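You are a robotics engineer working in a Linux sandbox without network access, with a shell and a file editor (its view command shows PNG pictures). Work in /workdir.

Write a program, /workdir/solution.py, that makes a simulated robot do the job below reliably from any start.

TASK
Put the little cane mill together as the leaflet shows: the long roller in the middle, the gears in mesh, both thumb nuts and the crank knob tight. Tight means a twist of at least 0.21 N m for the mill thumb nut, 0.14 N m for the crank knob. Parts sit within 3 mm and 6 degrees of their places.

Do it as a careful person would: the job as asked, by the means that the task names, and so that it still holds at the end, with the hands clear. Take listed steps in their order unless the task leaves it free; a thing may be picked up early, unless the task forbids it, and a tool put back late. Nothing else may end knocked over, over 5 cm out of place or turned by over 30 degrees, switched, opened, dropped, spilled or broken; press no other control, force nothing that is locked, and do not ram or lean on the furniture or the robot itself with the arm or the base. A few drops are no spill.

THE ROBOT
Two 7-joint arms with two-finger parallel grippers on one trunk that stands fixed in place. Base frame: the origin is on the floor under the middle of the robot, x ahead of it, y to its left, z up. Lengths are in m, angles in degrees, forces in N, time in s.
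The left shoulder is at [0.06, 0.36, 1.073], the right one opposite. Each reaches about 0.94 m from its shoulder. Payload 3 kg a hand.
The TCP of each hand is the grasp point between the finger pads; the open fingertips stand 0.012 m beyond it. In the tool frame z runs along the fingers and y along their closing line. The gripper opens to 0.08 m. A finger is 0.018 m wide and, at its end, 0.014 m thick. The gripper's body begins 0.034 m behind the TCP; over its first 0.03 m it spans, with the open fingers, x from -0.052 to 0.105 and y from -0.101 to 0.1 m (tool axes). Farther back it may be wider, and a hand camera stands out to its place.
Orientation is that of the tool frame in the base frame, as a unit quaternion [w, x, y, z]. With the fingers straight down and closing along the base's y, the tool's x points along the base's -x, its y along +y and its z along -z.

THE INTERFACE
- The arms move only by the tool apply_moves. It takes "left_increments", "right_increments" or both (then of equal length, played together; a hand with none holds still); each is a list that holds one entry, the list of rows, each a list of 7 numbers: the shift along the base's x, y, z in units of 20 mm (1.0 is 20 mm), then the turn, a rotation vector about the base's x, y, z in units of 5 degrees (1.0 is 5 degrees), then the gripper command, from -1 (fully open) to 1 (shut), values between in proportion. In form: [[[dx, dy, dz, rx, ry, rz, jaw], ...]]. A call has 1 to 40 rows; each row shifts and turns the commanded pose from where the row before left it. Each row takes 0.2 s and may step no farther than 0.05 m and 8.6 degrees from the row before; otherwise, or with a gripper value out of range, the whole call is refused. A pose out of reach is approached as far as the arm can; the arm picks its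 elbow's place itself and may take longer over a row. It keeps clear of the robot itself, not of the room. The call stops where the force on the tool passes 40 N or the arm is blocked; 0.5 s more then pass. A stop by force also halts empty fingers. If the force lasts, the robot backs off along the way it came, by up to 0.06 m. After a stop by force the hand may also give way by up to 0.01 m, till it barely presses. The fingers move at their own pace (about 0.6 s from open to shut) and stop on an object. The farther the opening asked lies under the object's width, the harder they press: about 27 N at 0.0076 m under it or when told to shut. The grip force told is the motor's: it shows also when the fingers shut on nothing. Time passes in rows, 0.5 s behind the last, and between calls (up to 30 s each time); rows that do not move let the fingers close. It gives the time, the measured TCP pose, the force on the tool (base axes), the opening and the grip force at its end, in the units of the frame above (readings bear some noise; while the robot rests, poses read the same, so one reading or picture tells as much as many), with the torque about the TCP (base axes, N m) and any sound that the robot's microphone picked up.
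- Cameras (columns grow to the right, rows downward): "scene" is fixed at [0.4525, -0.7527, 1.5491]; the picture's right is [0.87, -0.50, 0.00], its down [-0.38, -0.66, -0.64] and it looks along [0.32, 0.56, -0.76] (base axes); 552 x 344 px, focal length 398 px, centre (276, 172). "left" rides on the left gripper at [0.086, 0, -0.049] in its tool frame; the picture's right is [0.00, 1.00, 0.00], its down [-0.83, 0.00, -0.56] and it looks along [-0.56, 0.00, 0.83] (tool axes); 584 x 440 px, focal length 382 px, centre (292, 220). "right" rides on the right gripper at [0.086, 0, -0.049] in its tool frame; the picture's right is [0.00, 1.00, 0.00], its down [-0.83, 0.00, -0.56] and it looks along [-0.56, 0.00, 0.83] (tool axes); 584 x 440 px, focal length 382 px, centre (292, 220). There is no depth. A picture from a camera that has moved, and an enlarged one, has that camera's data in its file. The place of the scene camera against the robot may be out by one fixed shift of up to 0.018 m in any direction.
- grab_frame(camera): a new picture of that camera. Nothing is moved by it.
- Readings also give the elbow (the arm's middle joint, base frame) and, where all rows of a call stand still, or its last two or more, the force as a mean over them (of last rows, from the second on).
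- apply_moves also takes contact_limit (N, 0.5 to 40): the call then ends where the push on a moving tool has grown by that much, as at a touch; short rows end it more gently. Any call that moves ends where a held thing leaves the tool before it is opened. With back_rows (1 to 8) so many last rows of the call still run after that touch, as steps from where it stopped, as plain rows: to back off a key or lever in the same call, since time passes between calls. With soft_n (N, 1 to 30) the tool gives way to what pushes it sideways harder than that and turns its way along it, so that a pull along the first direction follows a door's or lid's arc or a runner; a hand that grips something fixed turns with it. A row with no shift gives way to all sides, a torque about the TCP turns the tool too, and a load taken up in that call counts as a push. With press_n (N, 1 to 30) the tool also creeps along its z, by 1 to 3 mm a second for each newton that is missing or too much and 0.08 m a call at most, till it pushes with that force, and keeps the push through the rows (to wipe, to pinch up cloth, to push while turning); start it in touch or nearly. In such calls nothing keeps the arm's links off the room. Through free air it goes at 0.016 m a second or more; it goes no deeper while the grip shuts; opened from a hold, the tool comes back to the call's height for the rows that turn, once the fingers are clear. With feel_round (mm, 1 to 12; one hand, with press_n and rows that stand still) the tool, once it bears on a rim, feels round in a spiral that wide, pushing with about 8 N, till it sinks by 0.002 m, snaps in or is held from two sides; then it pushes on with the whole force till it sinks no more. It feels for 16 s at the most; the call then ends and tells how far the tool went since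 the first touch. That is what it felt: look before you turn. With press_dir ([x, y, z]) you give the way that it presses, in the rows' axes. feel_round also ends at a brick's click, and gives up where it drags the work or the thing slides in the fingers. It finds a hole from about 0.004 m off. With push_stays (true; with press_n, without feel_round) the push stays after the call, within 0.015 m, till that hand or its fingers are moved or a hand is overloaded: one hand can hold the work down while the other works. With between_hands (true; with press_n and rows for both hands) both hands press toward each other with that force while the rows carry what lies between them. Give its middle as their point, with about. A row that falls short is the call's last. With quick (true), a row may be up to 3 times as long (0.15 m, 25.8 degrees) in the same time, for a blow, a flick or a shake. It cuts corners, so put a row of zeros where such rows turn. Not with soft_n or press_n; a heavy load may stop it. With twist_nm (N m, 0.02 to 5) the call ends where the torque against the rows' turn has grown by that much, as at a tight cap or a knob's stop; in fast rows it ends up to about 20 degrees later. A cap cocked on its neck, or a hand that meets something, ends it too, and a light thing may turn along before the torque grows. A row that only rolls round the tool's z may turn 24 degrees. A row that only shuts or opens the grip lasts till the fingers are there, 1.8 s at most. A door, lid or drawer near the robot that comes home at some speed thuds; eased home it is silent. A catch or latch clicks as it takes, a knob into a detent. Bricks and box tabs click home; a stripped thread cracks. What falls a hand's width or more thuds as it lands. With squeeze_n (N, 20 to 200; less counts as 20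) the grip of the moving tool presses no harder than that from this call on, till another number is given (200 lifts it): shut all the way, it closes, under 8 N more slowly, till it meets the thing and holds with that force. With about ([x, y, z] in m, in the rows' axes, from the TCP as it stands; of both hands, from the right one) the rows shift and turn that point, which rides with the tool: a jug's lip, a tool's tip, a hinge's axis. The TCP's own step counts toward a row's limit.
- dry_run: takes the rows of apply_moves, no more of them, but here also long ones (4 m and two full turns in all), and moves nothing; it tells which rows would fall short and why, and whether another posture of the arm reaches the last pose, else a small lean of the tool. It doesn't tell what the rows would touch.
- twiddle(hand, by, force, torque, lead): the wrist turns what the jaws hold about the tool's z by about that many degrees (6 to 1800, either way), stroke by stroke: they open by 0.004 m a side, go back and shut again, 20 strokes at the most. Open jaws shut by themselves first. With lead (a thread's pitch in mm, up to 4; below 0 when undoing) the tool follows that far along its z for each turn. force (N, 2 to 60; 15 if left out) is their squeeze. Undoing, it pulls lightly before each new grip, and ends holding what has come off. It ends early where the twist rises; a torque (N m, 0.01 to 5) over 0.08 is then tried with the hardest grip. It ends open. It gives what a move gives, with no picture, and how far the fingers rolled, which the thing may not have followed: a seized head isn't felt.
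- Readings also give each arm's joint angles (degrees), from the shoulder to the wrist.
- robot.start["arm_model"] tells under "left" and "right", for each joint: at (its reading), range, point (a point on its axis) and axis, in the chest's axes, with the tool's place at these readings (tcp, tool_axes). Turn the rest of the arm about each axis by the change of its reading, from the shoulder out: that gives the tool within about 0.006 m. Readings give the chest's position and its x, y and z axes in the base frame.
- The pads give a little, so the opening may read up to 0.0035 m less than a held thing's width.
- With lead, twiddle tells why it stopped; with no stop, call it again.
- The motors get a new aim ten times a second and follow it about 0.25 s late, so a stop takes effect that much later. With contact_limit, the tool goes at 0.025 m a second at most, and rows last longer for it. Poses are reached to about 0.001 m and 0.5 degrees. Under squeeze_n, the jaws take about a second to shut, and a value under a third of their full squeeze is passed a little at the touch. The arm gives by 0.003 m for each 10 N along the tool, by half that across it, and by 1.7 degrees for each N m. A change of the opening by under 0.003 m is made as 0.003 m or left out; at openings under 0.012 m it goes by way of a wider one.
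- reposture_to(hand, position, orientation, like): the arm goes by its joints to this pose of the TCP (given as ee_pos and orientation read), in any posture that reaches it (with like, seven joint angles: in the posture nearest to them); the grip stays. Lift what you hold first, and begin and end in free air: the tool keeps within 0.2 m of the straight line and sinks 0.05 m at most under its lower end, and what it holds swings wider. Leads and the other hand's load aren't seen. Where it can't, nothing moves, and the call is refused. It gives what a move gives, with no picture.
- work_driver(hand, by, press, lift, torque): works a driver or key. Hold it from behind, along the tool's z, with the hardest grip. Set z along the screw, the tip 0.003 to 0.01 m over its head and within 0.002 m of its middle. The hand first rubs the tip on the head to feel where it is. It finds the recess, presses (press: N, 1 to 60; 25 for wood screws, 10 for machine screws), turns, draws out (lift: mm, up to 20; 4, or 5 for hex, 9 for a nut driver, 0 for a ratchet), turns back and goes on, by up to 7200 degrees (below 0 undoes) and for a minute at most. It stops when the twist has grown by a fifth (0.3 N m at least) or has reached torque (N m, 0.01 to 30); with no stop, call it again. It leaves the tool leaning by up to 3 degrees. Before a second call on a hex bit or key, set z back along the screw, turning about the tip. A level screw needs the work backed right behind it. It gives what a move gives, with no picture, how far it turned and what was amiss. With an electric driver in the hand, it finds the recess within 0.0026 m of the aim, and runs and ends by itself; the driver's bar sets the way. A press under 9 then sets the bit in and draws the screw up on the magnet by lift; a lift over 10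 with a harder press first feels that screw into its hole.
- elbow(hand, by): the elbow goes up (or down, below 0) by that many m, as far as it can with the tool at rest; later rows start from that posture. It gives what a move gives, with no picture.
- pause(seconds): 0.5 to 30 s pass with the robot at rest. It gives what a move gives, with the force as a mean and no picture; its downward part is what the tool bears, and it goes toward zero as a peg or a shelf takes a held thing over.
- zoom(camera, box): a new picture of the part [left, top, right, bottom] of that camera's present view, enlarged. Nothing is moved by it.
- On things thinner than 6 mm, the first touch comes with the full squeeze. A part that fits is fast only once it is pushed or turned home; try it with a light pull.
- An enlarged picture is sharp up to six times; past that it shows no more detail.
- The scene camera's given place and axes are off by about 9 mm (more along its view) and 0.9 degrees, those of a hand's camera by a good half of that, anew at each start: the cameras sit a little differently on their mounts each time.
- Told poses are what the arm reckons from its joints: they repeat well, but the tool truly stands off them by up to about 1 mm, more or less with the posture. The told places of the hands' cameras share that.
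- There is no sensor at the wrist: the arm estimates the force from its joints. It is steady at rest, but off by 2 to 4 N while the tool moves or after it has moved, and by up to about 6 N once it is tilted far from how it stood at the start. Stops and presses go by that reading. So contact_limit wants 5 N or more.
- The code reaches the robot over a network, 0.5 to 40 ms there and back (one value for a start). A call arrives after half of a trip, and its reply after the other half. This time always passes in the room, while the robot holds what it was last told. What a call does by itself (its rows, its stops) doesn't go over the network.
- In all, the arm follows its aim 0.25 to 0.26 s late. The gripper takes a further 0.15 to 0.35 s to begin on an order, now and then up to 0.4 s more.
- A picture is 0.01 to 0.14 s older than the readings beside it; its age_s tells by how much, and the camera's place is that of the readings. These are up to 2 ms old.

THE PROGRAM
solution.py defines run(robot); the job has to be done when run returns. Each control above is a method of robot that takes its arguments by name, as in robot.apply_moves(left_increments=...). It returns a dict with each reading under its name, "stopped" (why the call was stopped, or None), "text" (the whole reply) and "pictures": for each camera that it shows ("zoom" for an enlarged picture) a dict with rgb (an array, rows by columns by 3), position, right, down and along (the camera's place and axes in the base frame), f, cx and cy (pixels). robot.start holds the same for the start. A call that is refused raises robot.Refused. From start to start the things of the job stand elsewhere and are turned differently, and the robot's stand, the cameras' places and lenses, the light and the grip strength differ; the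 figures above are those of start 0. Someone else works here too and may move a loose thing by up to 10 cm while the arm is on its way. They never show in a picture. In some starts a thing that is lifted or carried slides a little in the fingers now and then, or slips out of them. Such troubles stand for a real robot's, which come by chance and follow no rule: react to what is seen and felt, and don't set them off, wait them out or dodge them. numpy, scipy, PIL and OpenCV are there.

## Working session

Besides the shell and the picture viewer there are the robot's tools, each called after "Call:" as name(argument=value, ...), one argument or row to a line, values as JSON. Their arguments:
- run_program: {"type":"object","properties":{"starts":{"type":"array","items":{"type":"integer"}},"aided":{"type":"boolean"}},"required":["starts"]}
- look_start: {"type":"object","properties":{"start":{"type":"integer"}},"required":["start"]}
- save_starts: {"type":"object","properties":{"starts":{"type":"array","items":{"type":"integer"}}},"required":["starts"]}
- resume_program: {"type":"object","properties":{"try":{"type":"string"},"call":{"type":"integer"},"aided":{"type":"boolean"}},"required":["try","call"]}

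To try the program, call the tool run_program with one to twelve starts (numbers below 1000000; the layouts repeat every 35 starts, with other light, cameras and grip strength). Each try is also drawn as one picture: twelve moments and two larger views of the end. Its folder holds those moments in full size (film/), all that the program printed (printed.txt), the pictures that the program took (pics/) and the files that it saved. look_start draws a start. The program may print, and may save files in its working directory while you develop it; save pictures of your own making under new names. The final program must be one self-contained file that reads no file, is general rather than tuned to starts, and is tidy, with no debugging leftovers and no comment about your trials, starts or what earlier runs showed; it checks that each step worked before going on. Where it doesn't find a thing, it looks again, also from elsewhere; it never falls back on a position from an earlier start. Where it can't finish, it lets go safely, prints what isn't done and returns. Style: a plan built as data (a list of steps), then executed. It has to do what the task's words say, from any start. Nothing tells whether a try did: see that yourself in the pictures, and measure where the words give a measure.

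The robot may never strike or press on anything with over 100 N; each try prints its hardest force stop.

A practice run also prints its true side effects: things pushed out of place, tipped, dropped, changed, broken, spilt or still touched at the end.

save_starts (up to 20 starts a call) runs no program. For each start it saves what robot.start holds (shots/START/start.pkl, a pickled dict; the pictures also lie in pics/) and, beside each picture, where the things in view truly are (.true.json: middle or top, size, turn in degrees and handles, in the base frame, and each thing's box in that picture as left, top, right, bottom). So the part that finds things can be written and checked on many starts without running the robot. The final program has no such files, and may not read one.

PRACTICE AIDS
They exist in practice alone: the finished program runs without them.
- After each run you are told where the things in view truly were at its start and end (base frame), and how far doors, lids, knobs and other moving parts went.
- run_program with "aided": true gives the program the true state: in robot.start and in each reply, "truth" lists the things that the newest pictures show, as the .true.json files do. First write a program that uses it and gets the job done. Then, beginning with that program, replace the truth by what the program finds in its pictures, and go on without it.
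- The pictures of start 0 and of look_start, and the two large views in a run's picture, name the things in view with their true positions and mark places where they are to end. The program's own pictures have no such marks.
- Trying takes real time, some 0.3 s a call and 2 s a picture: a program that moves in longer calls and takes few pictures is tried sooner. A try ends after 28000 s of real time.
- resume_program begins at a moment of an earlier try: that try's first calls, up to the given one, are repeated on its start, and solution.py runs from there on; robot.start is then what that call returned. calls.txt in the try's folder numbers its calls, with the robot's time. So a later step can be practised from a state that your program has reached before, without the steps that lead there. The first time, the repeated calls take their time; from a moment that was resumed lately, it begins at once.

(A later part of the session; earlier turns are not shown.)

```bash
cd /workdir && cat src/c_vision.py
```

```text
# ---------------------------------------------------------------- seeing

TONE = 0.23  # the power of light in which contrast counts alike in sun and shade
CONVINCING = 0.6  # the share of a part's edges that a picture has to show


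def edge_field(tone, blur, mask=1):
    """Thin edges as doubled-angle vectors, spread by blur px; a clean edge has length 1."""
    dx, dy = (cv2.Sobel(tone, cv2.CV_32F, *order) / 8 for order in ((1, 0), (0, 1)))
    channel = (dx * dx + dy * dy).argmax(2)[..., None]
    dx, dy = (np.take_along_axis(d, channel, 2)[..., 0] for d in (dx, dy))
    size = np.hypot(dx, dy) + 1e-9
    floor = max(2.2 * float(np.median(size)), 0.004)
    thin = cv2.Canny((dx * 2e4).astype(np.int16), (dy * 2e4).astype(np.int16),
                     floor * 2e4, floor * 3e4, L2gradient=True) > 0
    weight = mask * thin / (size + floor) / size
    vectors = np.dstack([(dx * dx - dy * dy) * weight, 2 * dx * dy * weight])
    return cv2.GaussianBlur(vectors, (0, 0), blur) * (blur * 2.5)


def doubled(tangents):
    """The doubled-angle vectors of the normals to these image tangents."""
    x, y = tangents[..., 0], tangents[..., 1]
    return np.stack([y * y - x * x, -2 * x * y], -1)


def sample(image, pixels, border=cv2.BORDER_CONSTANT):
    pixels = (pixels - 0.5).astype(np.float32)
    return cv2.remap(image, pixels[..., 0], pixels[..., 1], cv2.INTER_LINEAR, borderMode=border)


def has_hue(rgb, hue, saturation=0.25):
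    hsv = cv2.cvtColor(np.asarray(rgb, np.float32) / 255, cv2.COLOR_RGB2HSV)
    return ((hsv[..., 0] - hue[0]) % 360 < hue[1] - hue[0]) & (hsv[..., 1] > saturation) & (hsv[..., 2] > 0.06)


class View:
    """A picture with its camera; mount is the camera's true pose in its told frame, blockers stand in its way."""

    def __init__(self, picture, mount=np.eye(4), blockers=()):
        self.rgb, self.blockers = np.ascontiguousarray(picture['rgb']), blockers
        left, _, right = np.linalg.svd(np.array([picture['right'], picture['down'], picture['along']]).T)
        self.told = frame(picture['position'], left @ right)
        self.pose = self.told @ mount
        self.f, self.centre = picture['f'], np.array([picture['cx'], picture['cy']])
        self.size = np.array(self.rgb.shape[1::-1])
        self.light = cv2.GaussianBlur((self.rgb.astype(np.float32) / 255) ** 2.2, (0, 0), 0.9)
        self.tone = self.light ** TONE
        self.grain = float(np.median(np.linalg.norm(self.tone[2:] - self.tone[:-2], axis=2))) / 2

    @property
    def eye(self):
        return self.pose[:3, 3]

    def project(self, points):
        local = (points - self.eye) @ self.pose[:3, :3]
        return self.centre + self.f * local[..., :2] / np.maximum(local[..., 2:], 1e-3)

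    def on_level(self, pixels, z):
        rays = np.insert((pixels - self.centre) / self.f, 2, 1.0, axis=-1) @ self.pose[:3, :3].T
        return self.eye + rays * (z - self.eye[2]) / rays[..., 2:]

    def shows(self, points, margin=3):
        pixels = self.project(points)
        return ((pixels > margin) & (pixels < self.size - margin)).all(-1)

    def unhidden(self, points, things):
        """Which points neither these things nor the blockers hide."""
        free = np.ones(len(points), bool)
        for thing in [*things, *self.blockers]:
            back = inverse(thing.pose)
            free[free] = ~thing.shape.hides(apply(back, points[free]), apply(back, self.eye))
        return free

    def clearly_shows(self, points, others=(), margin=15):
        return bool(self.shows(points, margin).all() and self.unhidden(points, others).all())

    def scale(self, points):
        """Pixels per metre at these points."""
        return self.f / float(np.median((points - self.eye) @ self.pose[:3, 2]))

    def facing(self, point):
        """A frame at the point whose z runs along the line of sight."""
        ray = unit(point - self.eye)
        across = unit(np.cross(ray, self.pose[:3, 1]))
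        return frame(point, np.column_stack([across, np.cross(ray, across), ray]))

    def trace(self, edges):
        """Image points and image tangents of edges."""
        pixels = self.project(edges[..., :3])
        return pixels, unit(self.project(edges[..., :3] + 1e-4 * edges[..., 3:]) - pixels)

    def visible(self, things, others=()):
        """The things' edges that lie in the picture and that neither they nor the others hide."""
        edges = np.vstack([carried(t.pose, t.shape.outline(apply(inverse(t.pose), self.eye))) for t in things])
        edges = edges[self.shows(edges[:, :3])]
        return edges[self.unhidden(edges[:, :3], [*things, *others])]

    def crossings(self, edges, window):
        """The picture's edges across each model edge: pixels, normals, offsets and strengths."""
        pixels, tangents = self.trace(edges)
        normals = tangents[:, ::-1] * [1, -1]
        steps = np.arange(-np.ceil(window) - 1.5, np.ceil(window) + 1.6, 0.5)
        across = pixels[:, None] + steps[:, None] * normals[:, None]
        profile = np.mean([sample(self.light, across + k * tangents[:, None], cv2.BORDER_REPLICATE) for k in (-1.2, 0, 1.2)], 0)
        profile *= TONE * (profile.mean(1, keepdims=True) + 0.002) ** (TONE - 1)
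        slope = np.linalg.norm(profile[:, 3:] - profile[:, :-3], axis=2) / 1.5
        before, here, after = slope[:, :-2], slope[:, 1:-1], slope[:, 2:]
        offsets = steps[2:-3] + 0.25 + 0.25 * (before - after) / np.minimum(before - 2 * here + after, -1e-9)
        peaks = (here >= before) & (here > after) & (here > max(0.004, 2 * self.grain))
        return pixels, normals, np.where(peaks, offsets, 0), peaks * here / (here + 0.02)

    def coloured(self, thing):
        """Whether the picture has the part's colour where the part would be."""
        if thing.shape.hue is None:
            return True
        points = apply(thing.pose, thing.shape.skin[:, :3])
        points = points[self.shows(points)]
        return len(points) > 0 and has_hue(sample(self.rgb, self.project(points)[None]), thing.shape.hue, 0.12).mean() > 0.45


def carried(pose, edges):
    return np.hstack([apply(pose, edges[:, :3]), edges[:, 3:] @ pose[:3, :3].T])


def nudges(pivot, steps):
    """Rigid motions from rows of (shift, rotation vector) in the pivot's frame."""
    steps = np.atleast_2d(steps)
    local = np.tile(np.eye(4), (len(steps), 1, 1))
    local[:, :3, :3], local[:, :3, 3] = Rotation.from_rotvec(steps[:, 3:]).as_matrix(), steps[:, :3]
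    return pivot @ local @ inverse(pivot)


def in_si(six):
    """Three lengths in mm and three angles in degrees, as m and radians."""
    return np.array(six, float) * ([MM] * 3 + [np.pi / 180] * 3)


def sweep(view, edges, pivot, span, grain):
    """The step on a grid within +-span that lays the edges best on the picture's."""
    def traced(steps):
        moves = nudges(pivot, steps)
        turned = (edges.reshape(-1, 3) @ moves[:, :3, :3].transpose(0, 2, 1)).reshape(len(moves), -1, 6)
        turned[..., :3] += moves[:, None, :3, 3]
        return view.trace(turned)

    edges = edges[::1 + len(edges) // 200]
    grain *= view.scale(edges[:, :3])
    pixels, tangents = traced(np.vstack([np.zeros(6), 0.1 * np.diag(span)]))
    across = ((pixels[1:] - pixels[0]) * tangents[0, :, ::-1] * [1, -1]).sum(2)
    reaches = 10 * np.percentile(np.abs(across), 85, axis=1)
    while np.prod(2 * np.round(reaches / grain) + 1) > 15000:
        grain *= 1.1
    steps = np.array(list(itertools.product(*[np.linspace(-s, s, 2 * count + 1) if count else [0.0]
                                              for s, count in zip(span, np.round(reaches / grain).astype(int))])))
    pixels, tangents = traced(steps)
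    scores = (sample(edge_field(view.tone, max(1.0, 0.6 * grain)), pixels) * doubled(tangents)).sum(2).mean(1)
    scores -= 0.02 * ((steps / np.maximum(span, 1e-9)) ** 2).sum(1)
    return steps[scores.argmax()]


def pick_crossings(offsets, strengths, expected, spread):
    """For each model edge the picture's edge that suits best: its offset and its weight."""
    worth = strengths * np.exp(-0.5 * ((offsets - expected[:, None]) / spread) ** 2)
    best = worth.argmax(1)[:, None]
    return np.take_along_axis(offsets, best, 1)[:, 0], np.take_along_axis(worth, best, 1)[:, 0]


def fit(view, things, pivot, slack, span=(0,) * 6, others=(), grain=0.6):
    """Moves the things as one body till their edges lie on the picture's.

    slack is how far the body may be expected to be off and span how far it is searched for, both as
    three shifts (mm) and three turns (degrees) in the pivot's frame. Returns the motion and the share
    of the edges that were found.
    """
    def edges_after(step):
        motion = nudges(pivot, step)[0]
        edges = view.visible([Thing(t.shape, motion @ t.pose) for t in things], others)
        return carried(inverse(motion), edges)

    def pixels_at(edges, steps):
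        moves = nudges(pivot, steps)
        return view.project(edges[:, :3] @ moves[:, :3, :3].transpose(0, 2, 1) + moves[:, None, :3, 3])

    step, slack = np.zeros(6), np.maximum(in_si(slack), 1e-7)
    edges = edges_after(step)
    if len(edges) < 15:
        return np.eye(4), 0.0
    if any(span):
        step = sweep(view, edges, pivot, in_si(span), grain * MM)
    per_mm = view.scale(edges[:, :3]) * MM
    for spread in (max(1.5, 0.6 * per_mm), max(1.0, 0.3 * per_mm), max(0.7, 0.13 * per_mm)):
        edges = edges_after(step)
        if len(edges) < 15:
            return np.eye(4), 0.0
        start, normals, offsets, strengths = view.crossings(carried(nudges(pivot, step)[0], edges), 3 * spread)
        for _ in range(6):
            places = ((pixels_at(edges, np.vstack([step, step + 1e-6 * np.eye(6)])) - start) * normals).sum(2)
            seen, weights = pick_crossings(offsets, strengths, places[0], spread)
            slopes = (places[1:] - places[0]).T / 1e-6 * slack
            weights = weights / spread ** 2 * min(1.0, 150 / len(edges))
            normal = slopes.T @ (slopes * weights[:, None]) + np.eye(6)
            step = step + slack * np.linalg.solve(normal, slopes.T @ (weights * (seen - places[0])) - step / slack)
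    hits = (np.abs(offsets - places[0][:, None]) < max(1.1, 0.27 * per_mm)) & (strengths > 0.28)
    return nudges(pivot, step)[0], float(hits.any(1).mean())


def settle(view, thing, slack, span=(0,) * 6, others=(), grain=0.6):
    """fit for one part, about the middle of its top: the part as seen and the share of edges found."""
    pivot = thing.pose @ frame(thing.shape.height * UP)
    motion, share = fit(view, [thing], pivot, slack, span, others, grain)
    return Thing(thing.shape, motion @ thing.pose), share


def settle_turned(view, thing, slack, others, spacing):
    """settle for a part whose turn about its axis is not known."""
    seeds = [Thing(thing.shape, thing.pose @ flat(0, 0, 0, yaw)) for yaw in np.arange(0, thing.shape.period, spacing)]
    return max((settle(view, seed, slack, (1.5, 1.5, 0, 0, 0, spacing / 2), others, 0.4) for seed in seeds),
               key=lambda pair: pair[1])


def candidates(view, shape, level, most=8, cell=0.8 * MM):
    """Poses at which the picture, seen from above, resembles the top of a part standing at that level."""
    z = level + shape.height
    corners = view.size * np.array([(i, j) for i in np.linspace(0, 1, 9) for j in np.linspace(0, 1, 9)])
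    ground = view.on_level(corners, z)
    ground = ground[view.shows(ground, -1) & (np.linalg.norm(ground - view.eye, axis=1) < 2.6 * (view.eye[2] - z))]
    if len(ground) < 4:
        return []
    cell = max(cell, shape.radius / 60)
    low, high = ground[:, :2].min(0), ground[:, :2].max(0)
    xs, ys = np.meshgrid(np.arange(low[0], high[0], cell), np.arange(low[1], high[1], cell))
    points = np.dstack([xs, ys, 0 * xs + z])
    vectors = edge_field(sample(view.tone, view.project(points), cv2.BORDER_REPLICATE), 1.1)
    vectors *= view.shows(points)[..., None]
    half = int(shape.radius / cell) + 2
    yaws = [0.0] if shape.round_top else np.arange(0, shape.period, np.degrees(2.2 * cell / shape.radius))
    best, best_yaw = np.full(xs.shape, -1.0, np.float32), np.zeros(xs.shape)
    for yaw in yaws:
        edges = carried(flat(0, 0, 0, yaw), shape.top)
        stencil = np.zeros((2 * half + 1, 2 * half + 1, 2), np.float32)
        column, row = np.round(edges[:, :2] / cell + half).astype(int).T
        np.add.at(stencil, (row, column), doubled(edges[:, 3:5]) / len(edges))
        score = sum(cv2.filter2D(vectors[..., k], -1, stencil[..., k], borderType=cv2.BORDER_CONSTANT) for k in (0, 1))
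        best_yaw[score > best] = yaw
        best = np.maximum(best, score)
    found = []
    for _ in range(4 * most):
        spot = np.unravel_index(best.argmax(), best.shape)
        if best[spot] < 0.2 or len(found) == most:
            break
        thing = Thing(shape, flat(xs[spot], ys[spot], level, best_yaw[spot]))
        if view.coloured(thing):
            found.append((thing, float(best[spot])))
        best[np.hypot(xs - xs[spot], ys - ys[spot]) < 0.012] = -1
    return found


def stances(shape):
    """For each way in which the part can lie, its poses at all yaws, with its middle over the origin."""
    for pitch, roll in shape.rests:
        pose = frame(rotation=turn('y', pitch) @ turn('z', roll))
        hull = apply(pose, shape.hull)
        pose = shifted(pose, -np.array([*apply(pose, shape.middle)[:2], hull[:, 2].min()]))
        period = 360 if pitch % 180 else shape.period or 1
        spacing = np.degrees(0.0035 / np.ptp(hull[:, :2], axis=0).max() * 2)
        yield [flat(0, 0, 0, yaw) @ pose for yaw in np.arange(0, period, spacing)]


def strays(view, shape, spots, known, tile):
    """Poses near these spots, lying any way, at which edges that no known thing explains resemble the part."""
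    unexplained = np.ones(view.rgb.shape[:2], np.uint8)
    for pixel in view.project(view.visible(known)[:, :3]).astype(int) if known else ():
        cv2.circle(unexplained, pixel.tolist(), 2, 0, -1)
    vectors = edge_field(view.tone, 1.5, unexplained)
    steps = np.arange(-tile / 2, tile / 2, 0.002)
    shifts = np.array(list(itertools.product(steps, steps, [0])))
    if shape.hue:
        tinted = cv2.erode(has_hue(view.rgb, shape.hue, 0.15).astype(np.uint8), np.ones((5, 5)))
        reach = 1 + 2 * np.linalg.norm(shape.skin[:, :3] - shape.middle, axis=1).min() / tile
        spots = [spot for spot in spots if sample(tinted, view.project(spot + reach * shifts)[None]).any()]
    found = []
    for poses, spot in itertools.product(list(stances(shape)), spots):
        slides = view.project(spot + shifts) - view.project(spot)
        best = (0.0, None)
        for pose in poses:
            pose = shifted(pose, spot)
            eye = apply(inverse(pose), view.eye)
            edges = shape.outline(eye)
            edges = edges[::1 + len(edges) // 130]
            pixels, tangents = view.trace(carried(pose, edges[~shape.hides(edges[:, :3], eye)]))
            scores = np.einsum('ijk,jk->i', sample(vectors, pixels + slides[:, None]), doubled(tangents)) / len(pixels)
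            best = max(best, (scores.max(), Thing(shape, shifted(pose, shifts[scores.argmax()]))), key=first)
        if best[0] > 0.12 and view.coloured(best[1]):
            found.append(best)
    return [thing for _, thing in sorted(found, key=first, reverse=True)]


def settle_freely(view, thing, others, reach=1.0):
    """settle for a part that may lean any way and lie at any level."""
    share = 0.0
    for scale in (reach, 0.3 * reach):
        pivot = view.facing(thing.middle)
        angle = min(25.0, np.degrees(0.008 / np.linalg.norm(np.ptp(thing.shape.hull, axis=0)) * 2))
        span = scale * np.array([2.5, 2.5, 18, angle, angle, angle / 2])
        motion, share = fit(view, [thing], pivot, (3, 3, 8, 8, 8, 8), span, others, 0.7 * scale + 0.2)
        thing = Thing(thing.shape, motion @ thing.pose)
    return thing, share


def overlap(one, other):
    """Whether two parts would take up the same room."""
    return cKDTree(one.hull).query(other.hull, distance_upper_bound=0.004)[0].min() < 0.004 and \
        apart(one.pose, other.pose) < 0.8 * max(one.shape.radius, other.shape.radius) + 0.004


def adjust_mount(views, things, steady):
    """The camera's mount and the parts' poses that suit all these pictures best, and the misfit in px.

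    The first views, steady in number, differ by the last joint alone; for the others the arm may stand a little off.
    """
    sightings = []
    for (number, view), (index, thing) in itertools.product(enumerate(views), enumerate(things)):
        if view.shows(thing.top).mean() > 0.6:
            seen, share = settle(view, thing, (6, 6, 4, 1, 1, 2), (11, 11, 0, 0, 0, 0))
            if share > CONVINCING:
                edges = view.visible([seen])[::2]
                pixels, normals, offsets, strengths = view.crossings(edges, 2)
                offset, weight = pick_crossings(offsets, strengths, np.zeros(len(edges)), 1.0)
                sightings.append((number, index, apply(inverse(seen.pose), edges[:, :3]),
                                  pixels + offset[:, None] * normals, normals * np.sqrt(weight)[:, None]))
    wobbles = np.outer([0.1 if n < steady else 1 for n in range(len(views))], in_si((0.5,) * 3 + (0.15,) * 3))

    def unpack(values):
        mount, arm, parts = np.split(values, [6, 6 + wobbles.size])
        mount = nudges(np.eye(4), mount * in_si((5, 5, 6, 0.5, 0.5, 0.5)))[0]
        for view, wobble in zip(views, nudges(np.eye(4), arm.reshape(-1, 6) * wobbles)):
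            view.pose = view.told @ wobble @ mount
        return mount, [Thing(t.shape, t.pose @ flat(*own[:3] * 0.01, own[3] * 3))
                       for t, own in zip(things, parts.reshape(-1, 4))]

    def misfit(values):
        moved = unpack(values)[1]
        errors = [((views[number].project(apply(moved[index].pose, points)) - pixels) * normals).sum(1)
                  for number, index, points, pixels, normals in sightings]
        return np.concatenate([values, *[error / (1 + error ** 2) ** 0.25 for error in errors]])

    values = least_squares(misfit, np.zeros(6 + wobbles.size + 4 * len(things)), ftol=1e-4).x
    return *unpack(values), float(np.median(np.abs(misfit(values))))
```

```bash
cd /workdir && cat src/d_hand.py src/e_bench.py
```

```text
# ---------------------------------------------------------------- the hands

FINGERS_DOWN = np.diag([-1.0, 1.0, -1.0])
WIDEST = 0.08
HAND_BOXES = np.array([
    ((-24, -102, -100), (24, 102, -34)), ((70, -16, -85), (109, 16, -45)), ((20, -8, -100), (80, 8, -66)),
    ((-53, -17, -90), (-20, 17, -42)), ((-45, -45, -210), (45, 45, -98))]) * MM
WRIST_REACH = 0.703


def tool_axes(yaw, tilt=0.0):
    """Fingers down; at yaw 0 the camera is on the robot's side, and tilt swings the tips away from it."""
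    return turn('z', yaw) @ turn('y', -tilt) @ FINGERS_DOWN


def finger_boxes(width):
    half = width / 2 / MM
    one = [((-9, half, -6), (9, half + 14, 12)), ((-10.5, half, -34), (10.5, half + 26, -6))]
    other = [((low[0], -high[1], low[2]), (high[0], -low[1], high[2])) for low, high in one]
    return np.array(one + other) * MM


def corners(boxes):
    return np.array([corner for box in boxes for corner in itertools.product(*box.T)])


def clearance(tool, width, points):
    """The least distance from the hand at this pose to the points; without a width, its fingers don't count."""
    local = apply(inverse(tool), points)
    local = local[np.abs(local).max(1) < 0.25][:, None]
    boxes = HAND_BOXES if width is None else np.vstack([HAND_BOXES, finger_boxes(width)])
    outside = np.maximum(boxes[:, 0] - local, local - boxes[:, 1])
    distance = np.linalg.norm(np.maximum(outside, 0), axis=2) + np.minimum(outside.max(2), 0)
    return float(distance.min(initial=0.1))


class Slip(Trouble):
    """A part has left the fingers."""

    def __init__(self, thing):
        super().__init__(f'the {thing.shape.name} slipped out of the fingers')
        self.place = thing.middle


class Hand:
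    """One arm with its gripper and its camera."""

    def __init__(self, robot, name):
        self.robot, self.name = robot, name
        self.side = 1 if name == 'left' else -1
        self.shoulder = np.array(robot.start['chest position']) + robot.start['arm_model'][name]['point'][0]
        self.read(robot.start)
        self.aim, self.opening = self.pose, WIDEST
        self.mount = np.eye(4)
        self.lens = inverse(self.pose) @ View(robot.start['pictures'][name]).told
        self.sensor = View(robot.start['pictures'][name])
        self.held, self.held_width = None, 0.0

    def read(self, reply):
        w, *xyz = reply[self.name + '_orientation']
        self.pose = frame(reply[self.name + '_ee_pos'], Rotation.from_quat([*xyz, w]).as_matrix())
        self.force = np.array(reply[self.name + '_ft_force'])
        self.torque = np.array(reply[self.name + '_ft_torque'])
        self.width = reply[self.name + '_width']

    @property
    def position(self):
        return self.pose[:3, 3]

    @property
    def load(self):
        """The held part where it is now."""
        return Thing(self.held.shape, self.pose @ self.held.pose)

    @property
    def blockers(self):
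        return [Thing(Shape('fingers', [ring(1, 0)], boxes=finger_boxes(self.width) / MM), self.pose)]

    @property
    def bulk(self):
        """Points all over the hand and its load, in the tool's frame."""
        own = Shape('hand', [ring(1, 0)], boxes=np.vstack([HAND_BOXES[:-1], finger_boxes(self.width)]) / MM).hull
        return np.vstack([own, self.held.hull]) if self.held else own

    def stretch(self, tool):
        """How far the wrist would be from the shoulder."""
        axis = tool[:3, 2]
        span = tool[:3, 3] - 0.207 * axis - self.shoulder
        along = span @ axis
        return float(np.hypot(along, np.linalg.norm(span - along * axis) - 0.088))

    def swing_and_yaw(self, tool):
        """An orientation as a lean and then a yaw, the yaw counted within the last joint's range."""
        axis = np.cross(-UP, tool[:3, 2])
        swing = unit(axis) * np.arctan2(np.linalg.norm(axis), -tool[2, 2])
        yaw = yaw_of(Rotation.from_rotvec(-swing).as_matrix() @ tool[:3, :3] @ FINGERS_DOWN)
        middle = self.middle_yaw(tool)
        return turn('z', -yaw) @ swing, middle + wrap(yaw - middle)

    def middle_yaw(self, tool):
        span = tool[:3, 3] - 0.207 * tool[:3, 2] - self.shoulder
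        return float(np.degrees(np.arctan2(span[1], span[0]))) - 45 * self.side

    def strain(self, tool):
        """0 for an easy pose, 1 or more for one beyond the arm's reach or the wrist's range."""
        twist = abs(self.swing_and_yaw(tool)[1] - self.middle_yaw(tool))
        return max(0.0, 1 + (self.stretch(tool) - WRIST_REACH) / 0.04, 1 + (twist - 150) / 40)

    def stations(self, start, end, pace, spin):
        """Poses from start to end, a row apart, eased at both ends if the way is long."""
        (swing0, yaw0), (swing1, yaw1) = self.swing_and_yaw(start), self.swing_and_yaw(end)
        shift = end[:3, 3] - start[:3, 3]
        angle = np.hypot(np.degrees(np.linalg.norm(swing1 - swing0)), yaw1 - yaw0)
        rows = max(1, int(np.ceil(max(np.linalg.norm(shift) / pace, angle / spin))))
        weights = np.ones(rows) if rows < 2 or pace < 0.01 else np.r_[0.5, np.ones(rows - 1), 0.5]
        return [frame(start[:3, 3] + s * shift, turn('z', yaw0 + s * (yaw1 - yaw0))
                      @ Rotation.from_rotvec(swing0 + s * (swing1 - swing0)).as_matrix() @ FINGERS_DOWN)
                for s in np.cumsum(weights) / weights.sum()]

    def rows(self, poses):
        """The increments that lead through these poses, as an argument for the robot."""
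        rows = [[*((b[:3, 3] - a[:3, 3]) / 0.02),
                 *(Rotation.from_matrix(b[:3, :3] @ a[:3, :3].T).as_rotvec(degrees=True) / 5),
                 1 - 2 * self.opening / WIDEST] for a, b in zip([self.aim, *poses], poses)]
        return {self.name + '_increments': [np.array(rows).tolist()]}

    def can_reach(self, *waypoints):
        """Asks the robot whether the arm would get through these poses."""
        poses = [self.aim]
        for waypoint in waypoints:
            poses += self.stations(poses[-1], waypoint, 0.3, 45)
        return 'fall short' not in self.robot.dry_run(**self.rows(poses[1:]))['text']

    def play(self, poses, **options):
        """Sends the hand through these poses, one a row. Returns why it stopped, or None."""
        for begin in range(0, len(poses), 40):
            way = poses[begin:begin + 40]
            reply = self.robot.apply_moves(**self.rows(way), **options)
            self.aim = way[-1]
            self.take_note(reply)
            if reply['stopped']:
                return reply['stopped']
        return None

    def take_note(self, reply):
        self.read(reply)
        self.reply = reply
        if reply['stopped'] or np.linalg.norm(self.position - self.aim[:3, 3]) > 0.015:
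            self.aim = self.pose
        if self.held and ('left the tool' in (reply['stopped'] or '') or self.width < self.held_width - 0.006):
            lost, self.held = self.load, None
            raise Slip(lost)

    def go(self, *waypoints, pace=0.04, spin=8.0, **options):
        poses = [self.aim]
        for waypoint in waypoints:
            if not np.allclose(poses[-1], waypoint, atol=1e-5):
                poses += self.stations(poses[-1], waypoint, pace, spin)
        return self.play(poses[1:], **options)

    def move(self, *waypoints, **options):
        """A move through free air, which has to arrive."""
        stopped = self.go(*waypoints, **options)
        off = inverse(waypoints[-1]) @ self.pose
        if stopped or np.linalg.norm(off[:3, 3]) > 0.015 or Rotation.from_matrix(off[:3, :3]).magnitude() > 0.06:
            raise Trouble(f'the {self.name} hand did not get where it was sent')

    def home_in(self, *waypoints, **options):
        """A move that also takes out what the arm sags or lags at its end."""
        self.move(*waypoints, **options)
        goal = waypoints[-1]
        for _ in range(2):
            if np.linalg.norm((goal[:3, 3] - self.position) * [1, 1, 0.5]) > 0.3 * MM:
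                self.aim = self.pose
                self.play([goal])

    def rise(self, height, **options):
        self.move(shifted(self.aim, height * UP), **options)

    def roll_to(self, yaw, spin=22, **options):
        """Turns the upright hand about its own axis, in the long rows that a pure roll may take."""
        angle = yaw - self.swing_and_yaw(self.aim)[1]
        shares = np.linspace(0, 1, 2 + int(abs(angle) / spin))[1:]
        return self.play([self.aim @ flat(0, 0, 0, -share * angle) for share in shares], **options)

    def twiddle(self, degrees, pitch, twist):
        """Spins what is between the fingers down its thread. Returns whether it met that twist."""
        reply = self.robot.twiddle(hand=self.name, by=float(degrees), lead=pitch, torque=twist)
        self.read(reply)
        self.aim, self.opening = self.pose, self.width
        return 'twist' in (reply['stopped'] or '')

    def jaws(self, opening):
        self.opening = float(np.clip(opening, 0, WIDEST))
        self.play([self.aim])

    def hold(self, thing):
        """Takes note of the part on which the fingers have shut."""
        self.held, self.held_width = Thing(thing.shape, inverse(self.pose) @ thing.pose), self.width

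    def feel_round(self):
        """Presses the load down and feels in a spiral for the way in."""
        self.play([self.aim] * 3, press_n=10, press_dir=[0, 0, -1], feel_round=3)
        self.aim = self.pose

    def let_go(self, opening):
        """Takes the strain off the arm, so that it doesn't spring, and opens the fingers."""
        self.held = None
        if np.linalg.norm(self.position - self.aim[:3, 3]) > 0.5 * MM:
            self.play([self.pose])
        self.jaws(opening)

    def camera_at(self, tool):
        self.sensor.pose = tool @ self.lens @ self.mount
        return self.sensor

    def look(self, points=None, margin=0.004, most=5.0):
        """A picture, enlarged round the points if there are any."""
        box = None
        if points is not None:
            pixels, size = self.camera_at(self.pose).project(points), self.sensor.size
            border = margin * self.sensor.scale(points)
            low, high = np.clip(pixels.min(0) - border, 0, size), np.clip(pixels.max(0) + border, 0, size)
            half = size / 2 * max(((high - low) / size).max(), 1 / most)
            middle = np.clip((low + high) / 2, half, size - half)
            box = [int(round(v)) for v in (*(middle - half), *(middle + half))] if half[0] < 0.46 * size[0] else None
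        reply = self.robot.zoom(camera=self.name, box=box) if box else self.robot.grab_frame(camera=self.name)
        picture = dict(next(iter(reply['pictures'].values())), position=(self.pose @ self.lens)[:3, 3])
        return View(picture, self.mount, self.blockers)

    def facing(self, point, yaw, tilt, distance):
        """The tool pose that puts the point in the middle of the picture at that distance."""
        axes = tool_axes(yaw, tilt)
        return frame(point - axes @ apply(self.lens, distance * UP), axes)


# ---------------------------------------------------------------- the bench

TABLE, TRAY, TABLE_EDGE = 0.73, 0.734, 0.55
LEVELS = {BASE: TABLE, PLATE: TRAY + 0.008, SHORT_ROLLER: TRAY + 0.002, LONG_ROLLER: TRAY + 0.002}
STOCK = {'left': {GEAR: 3, BUSH: 6, SHORT_ROLLER: 2, LONG_ROLLER: 1},
         'right': {PLATE: 1, NUT: 2, KNOB: 1, SPACER: 2, CRANK: 1}}
ROLLERS = (SHORT_ROLLER, LONG_ROLLER)
CELL, GRID = 0.004, (300, 500)


def cells(points):
    """The cells of the table's grid in which the points lie."""
    return tuple(np.clip(((points[:, :2] + [0, 1]) / CELL).astype(int), 0, np.array(GRID) - 1).T)


class Relief:
    """How high things stand on the table, each widened by a margin."""

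    def __init__(self, points, margin):
        heights = np.full(GRID, TRAY + 0.02, np.float32)
        np.maximum.at(heights, cells(points), points[:, 2])
        size = 2 * round(margin / CELL) + 1
        self.heights = cv2.dilate(heights, cv2.getStructuringElement(cv2.MORPH_ELLIPSE, (size, size))) + margin

    def lift(self, points):
        """How far these points have to rise to pass over everything."""
        return float((self.heights[cells(points)] - points[:, 2]).max())


class Bench:
    """The two hands and what they know of the table: trays, loose parts and the mill so far."""

    def __init__(self, robot):
        self.robot = robot
        self.hands = {name: Hand(robot, name) for name in ('left', 'right')}
        self.trays = {}
        self.loose = []
        self.homes = []
        self.last_seen = np.array([0.75, 0, TRAY])
        self.base = None
        self.fitted = []
        self.setbacks = 0
        self.dice = np.random.default_rng(0)

    @property
    def mill(self):
        if self.base is None:
            return []
        return [Thing(BASE, self.base)] + [self.placed(part) for part in self.fitted]

    def obstacles(self, but=None):
        return np.vstack([[0, 0, 0], *[thing.hull for thing in self.mill + self.loose if thing is not but]])

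    def fitted_at(self, shapes, x):
        """The part of one of these shapes that was fitted last at that place along the row (mm)."""
        return [part for part in self.fitted if part.shape in shapes and abs(part.pose[0, 3] - x * MM) < 0.01][-1]

    def placed(self, part):
        """A fitted part where it stands on the table."""
        return Thing(part.shape, self.base @ part.pose)

    def rest_of_mill(self, part=None):
        """The mill without this fitted part, or without the base."""
        return [thing for thing, own in zip(self.mill, [None, *self.fitted]) if own is not part]

    def whim(self):
        """A random cost that makes each new attempt at a step go about it a little differently."""
        return self.setbacks * self.dice.uniform(0, 0.6)

    def other(self, hand):
        return self.hands['right' if hand.name == 'left' else 'left']

    def travel(self, hand, goal, margin=0.014):
        """Takes the hand up, over all that is in the way, and down to the goal."""
        if apart(self.other(hand).pose, goal) < 0.45:
            self.park(self.other(hand))
        relief, bulk = Relief(self.obstacles(), margin), hand.bulk
        start, end = hand.aim.copy(), goal.copy()
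        lifts = [pose[2, 3] + relief.lift(apply(pose, bulk)) for pose in [start, *hand.stations(start, end, 0.01, 4)]]
        if max(lifts) < min(start[2, 3], end[2, 3]):
            return hand.home_in(goal)
        start[2, 3] = end[2, 3] = max(*lifts, start[2, 3], end[2, 3])
        hand.home_in(start, end, goal)

    def park(self, hand):
        spot = frame((0.48, 0.46 * hand.side, 1.05), tool_axes(0))
        if apart(hand.pose, spot) > 0.02:
            above = hand.aim.copy()
            above[2, 3] = max(above[2, 3], 1.0)
            hand.move(above, spot)

    def view_of(self, hand, point, distance, yaw=0.0, tilt=-8.0):
        """Brings the camera to face the point, with the hand tilted as far as its reach asks."""
        poses = [hand.facing(np.array(point), yaw, t, distance) for t in np.arange(tilt, 40, 6)]
        self.travel(hand, next((pose for pose in poses if hand.strain(pose) < 0.7), poses[-1]))
        return hand.look()

    def note_tray(self, hand, view):
        """Keeps the outline of the blue tray on this hand's side."""
        mask = cv2.morphologyEx(has_hue(view.rgb, BLUE, 0.3).astype(np.uint8), cv2.MORPH_OPEN, np.ones((13, 13)))
        contours = cv2.findContours(mask, cv2.RETR_EXTERNAL, cv2.CHAIN_APPROX_SIMPLE)[0]
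        if contours:
            outline = view.on_level(max(contours, key=cv2.contourArea)[:, 0] + 0.5, TRAY + 0.008)[:, :2]
            if not view.shows(np.insert(outline, 2, TRAY + 0.008, 1)).all():
                outline = np.vstack([outline, self.trays.get(hand.name, outline)])
            self.trays[hand.name] = cv2.convexHull(outline.astype(np.float32))[:, 0]

    def recognise(self, hand, view, shapes, closely):
        """The upright parts of these shapes in the view; closely, each is confirmed in an enlarged picture."""
        found = []
        for shape in shapes:
            slack, span = (4, 4, 4, 0, 0, 10), (2, 2, 0, 0, 0, shape.period / 2 if shape.round_top else 0)
            for thing, _ in candidates(view, shape, LEVELS.get(shape, TRAY)):
                thing, share = settle(view, thing, slack, span)
                if share < 0.8 * CONVINCING or any(overlap(thing, other) for other in self.mill):
                    continue
                if closely and view.shows(thing.hull).mean() > 0.95:
                    thing, share = settle(hand.look(thing.hull), thing, slack, span)
                    if share > CONVINCING:
                        found.append((share, thing))
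                elif not closely:
                    found.append((share, thing))
        kept = []
        for _, thing in sorted(found, key=lambda pair: -pair[0]):
            if not any(overlap(thing, other) for other in kept):
                kept.append(thing)
        return kept

    def take_stock(self, hand, view, shapes):
        """Brings the list of loose parts up to date with what this view shows."""
        found = self.recognise(hand, view, shapes, closely=True)
        self.loose = found + [old for old in self.loose if not any(overlap(old, new) for new in found)
                              and not (old.shape in shapes and view.clearly_shows(old.hull))]

    def known(self, shape):
        return [thing for thing in self.loose if thing.shape is shape]

    def misses(self, shape):
        """Whether a part of this shape is neither fitted nor known to lie somewhere."""
        return sum(thing.shape is shape for thing in self.loose + self.fitted) < {**STOCK['left'], **STOCK['right']}[shape]

    def lacking(self, hand):
        """The shapes of which this hand's tray should hold more than have been seen."""
        shapes = [shape for shape in STOCK[hand.name] if self.misses(shape)]
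        return list({*shapes, *ROLLERS}) if set(shapes) & set(ROLLERS) else shapes

    def tray_view(self, hand, ahead=0.0, aside=0.0, distance=0.38):
        middle = np.array(cv2.minAreaRect(self.trays[hand.name])[0]) + (ahead, aside)
        view = self.view_of(hand, (*middle, TRAY), distance)
        self.note_tray(hand, view)
        return view

    def find_tray(self, hand):
        """Finds the hand's tray, and roughly what is on it."""
        for aside in (0.27, 0.45):
            if hand.name not in self.trays:
                self.note_tray(hand, self.view_of(hand, (0.75, aside * hand.side, TRAY), 0.42))
        if hand.name not in self.trays:
            raise Trouble(f'there is no tray on the {hand.name}')
        seen = self.recognise(hand, self.tray_view(hand, 0.02), list(STOCK[hand.name]), closely=False)
        self.loose = [thing for thing in self.loose if thing.shape not in STOCK[hand.name]]
        self.loose += [t for t in seen if cv2.pointPolygonTest(self.trays[hand.name], t.pose[:2, 3], False) > 0]

    def survey(self, hand):
        """Finds all the parts on the hand's tray."""
        shapes = list(STOCK[hand.name])
        stations = ((0.02, 0, 0.38), (0.09, 0, 0.34), (0.03, 0.08, 0.33), (0.03, -0.08, 0.33))
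        for station in stations:
            self.take_stock(hand, self.tray_view(hand, *station), shapes)
            shapes = self.lacking(hand)
            if not shapes:
                break
        self.homes += [Thing(thing.shape, thing.pose) for thing in self.loose if thing.shape in STOCK[hand.name]]

    def calibrate(self, hand):
        """Finds how the camera sits on the hand, from several views of the flat parts."""
        marks = [t for t in self.loose if t.shape in STOCK[hand.name] and t.shape in (GEAR, BUSH, NUT, PLATE)]
        if len(marks) < 2:
            raise Trouble(f'too few parts on the {hand.name} tray')
        middle = np.mean([thing.top.mean(0) for thing in marks], 0)
        rolls = [frame(middle + 0.125 * UP, tool_axes(yaw)) for yaw in (0, 85, -85)]
        swings = [hand.facing(middle, 0, tilt, distance) for tilt, distance in ((-8, 0.33), (20, 0.2), (-18, 0.2))]
        views = []
        for pose in rolls + [pose for pose in swings if hand.strain(pose) < 0.9]:
            self.travel(hand, pose)
            views.append(hand.look())
            hand.mount, moved, error = adjust_mount(views, marks, len(rolls))
            for thing, better in zip(marks, moved):
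                thing.pose = better.pose
        if error > 0.6:
            raise Trouble(f"the {hand.name} camera's views do not agree")

    def find_base(self, hand):
        """Searches between the trays for the base, with what has been built on it."""
        gap = np.mean([outline[:, 1].mean() for outline in self.trays.values()])
        around = (0.78, gap) if self.base is None else self.base[:2, 3]
        for ahead, aside in ((0, 0), (0.06, -0.1), (0.06, 0.1), (-0.1, 0)):
            view = self.view_of(hand, (around[0] + ahead, around[1] + aside, TABLE + 0.03), 0.36)
            if self.spot_base(view):
                return
        raise Trouble('the base is not to be seen')

    def spot_base(self, view):
        before = self.base
        seeds = [thing.pose for shape in (BASE, BASE_OUTLINE) for thing, _ in candidates(view, shape, TABLE, most=3)]
        best = (0.8 * CONVINCING, None)
        for self.base in [pose @ flat(0, 0, 0, yaw) for pose in seeds + ([] if before is None else [before])
                          for yaw in ((0, 180) if self.fitted else (0,))]:
            share = self.refit(view, (4, 4, 0, 0, 0, 2))
            kept = before is not None and abs(wrap(yaw_of(self.base) - yaw_of(before))) < 90
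            best = max(best, (share + 0.04 * kept, self.base), key=first)
        self.base = before if best[1] is None else best[1]
        return best[1] is not None

    def refit(self, view, span, spot=(0, 0, 30)):
        """Fits the whole mill to the view, so that it is truest at that spot of it (mm).

        Returns the share of its edges that were found.
        """
        pivot = self.base @ frame(np.array(spot) * MM)
        motion, share = fit(view, self.mill, pivot, (4, 4, 3, 0.6, 0.6, 2), span)
        self.base = upright(motion @ pivot) @ frame(-np.array(spot) * MM)
        return share
```

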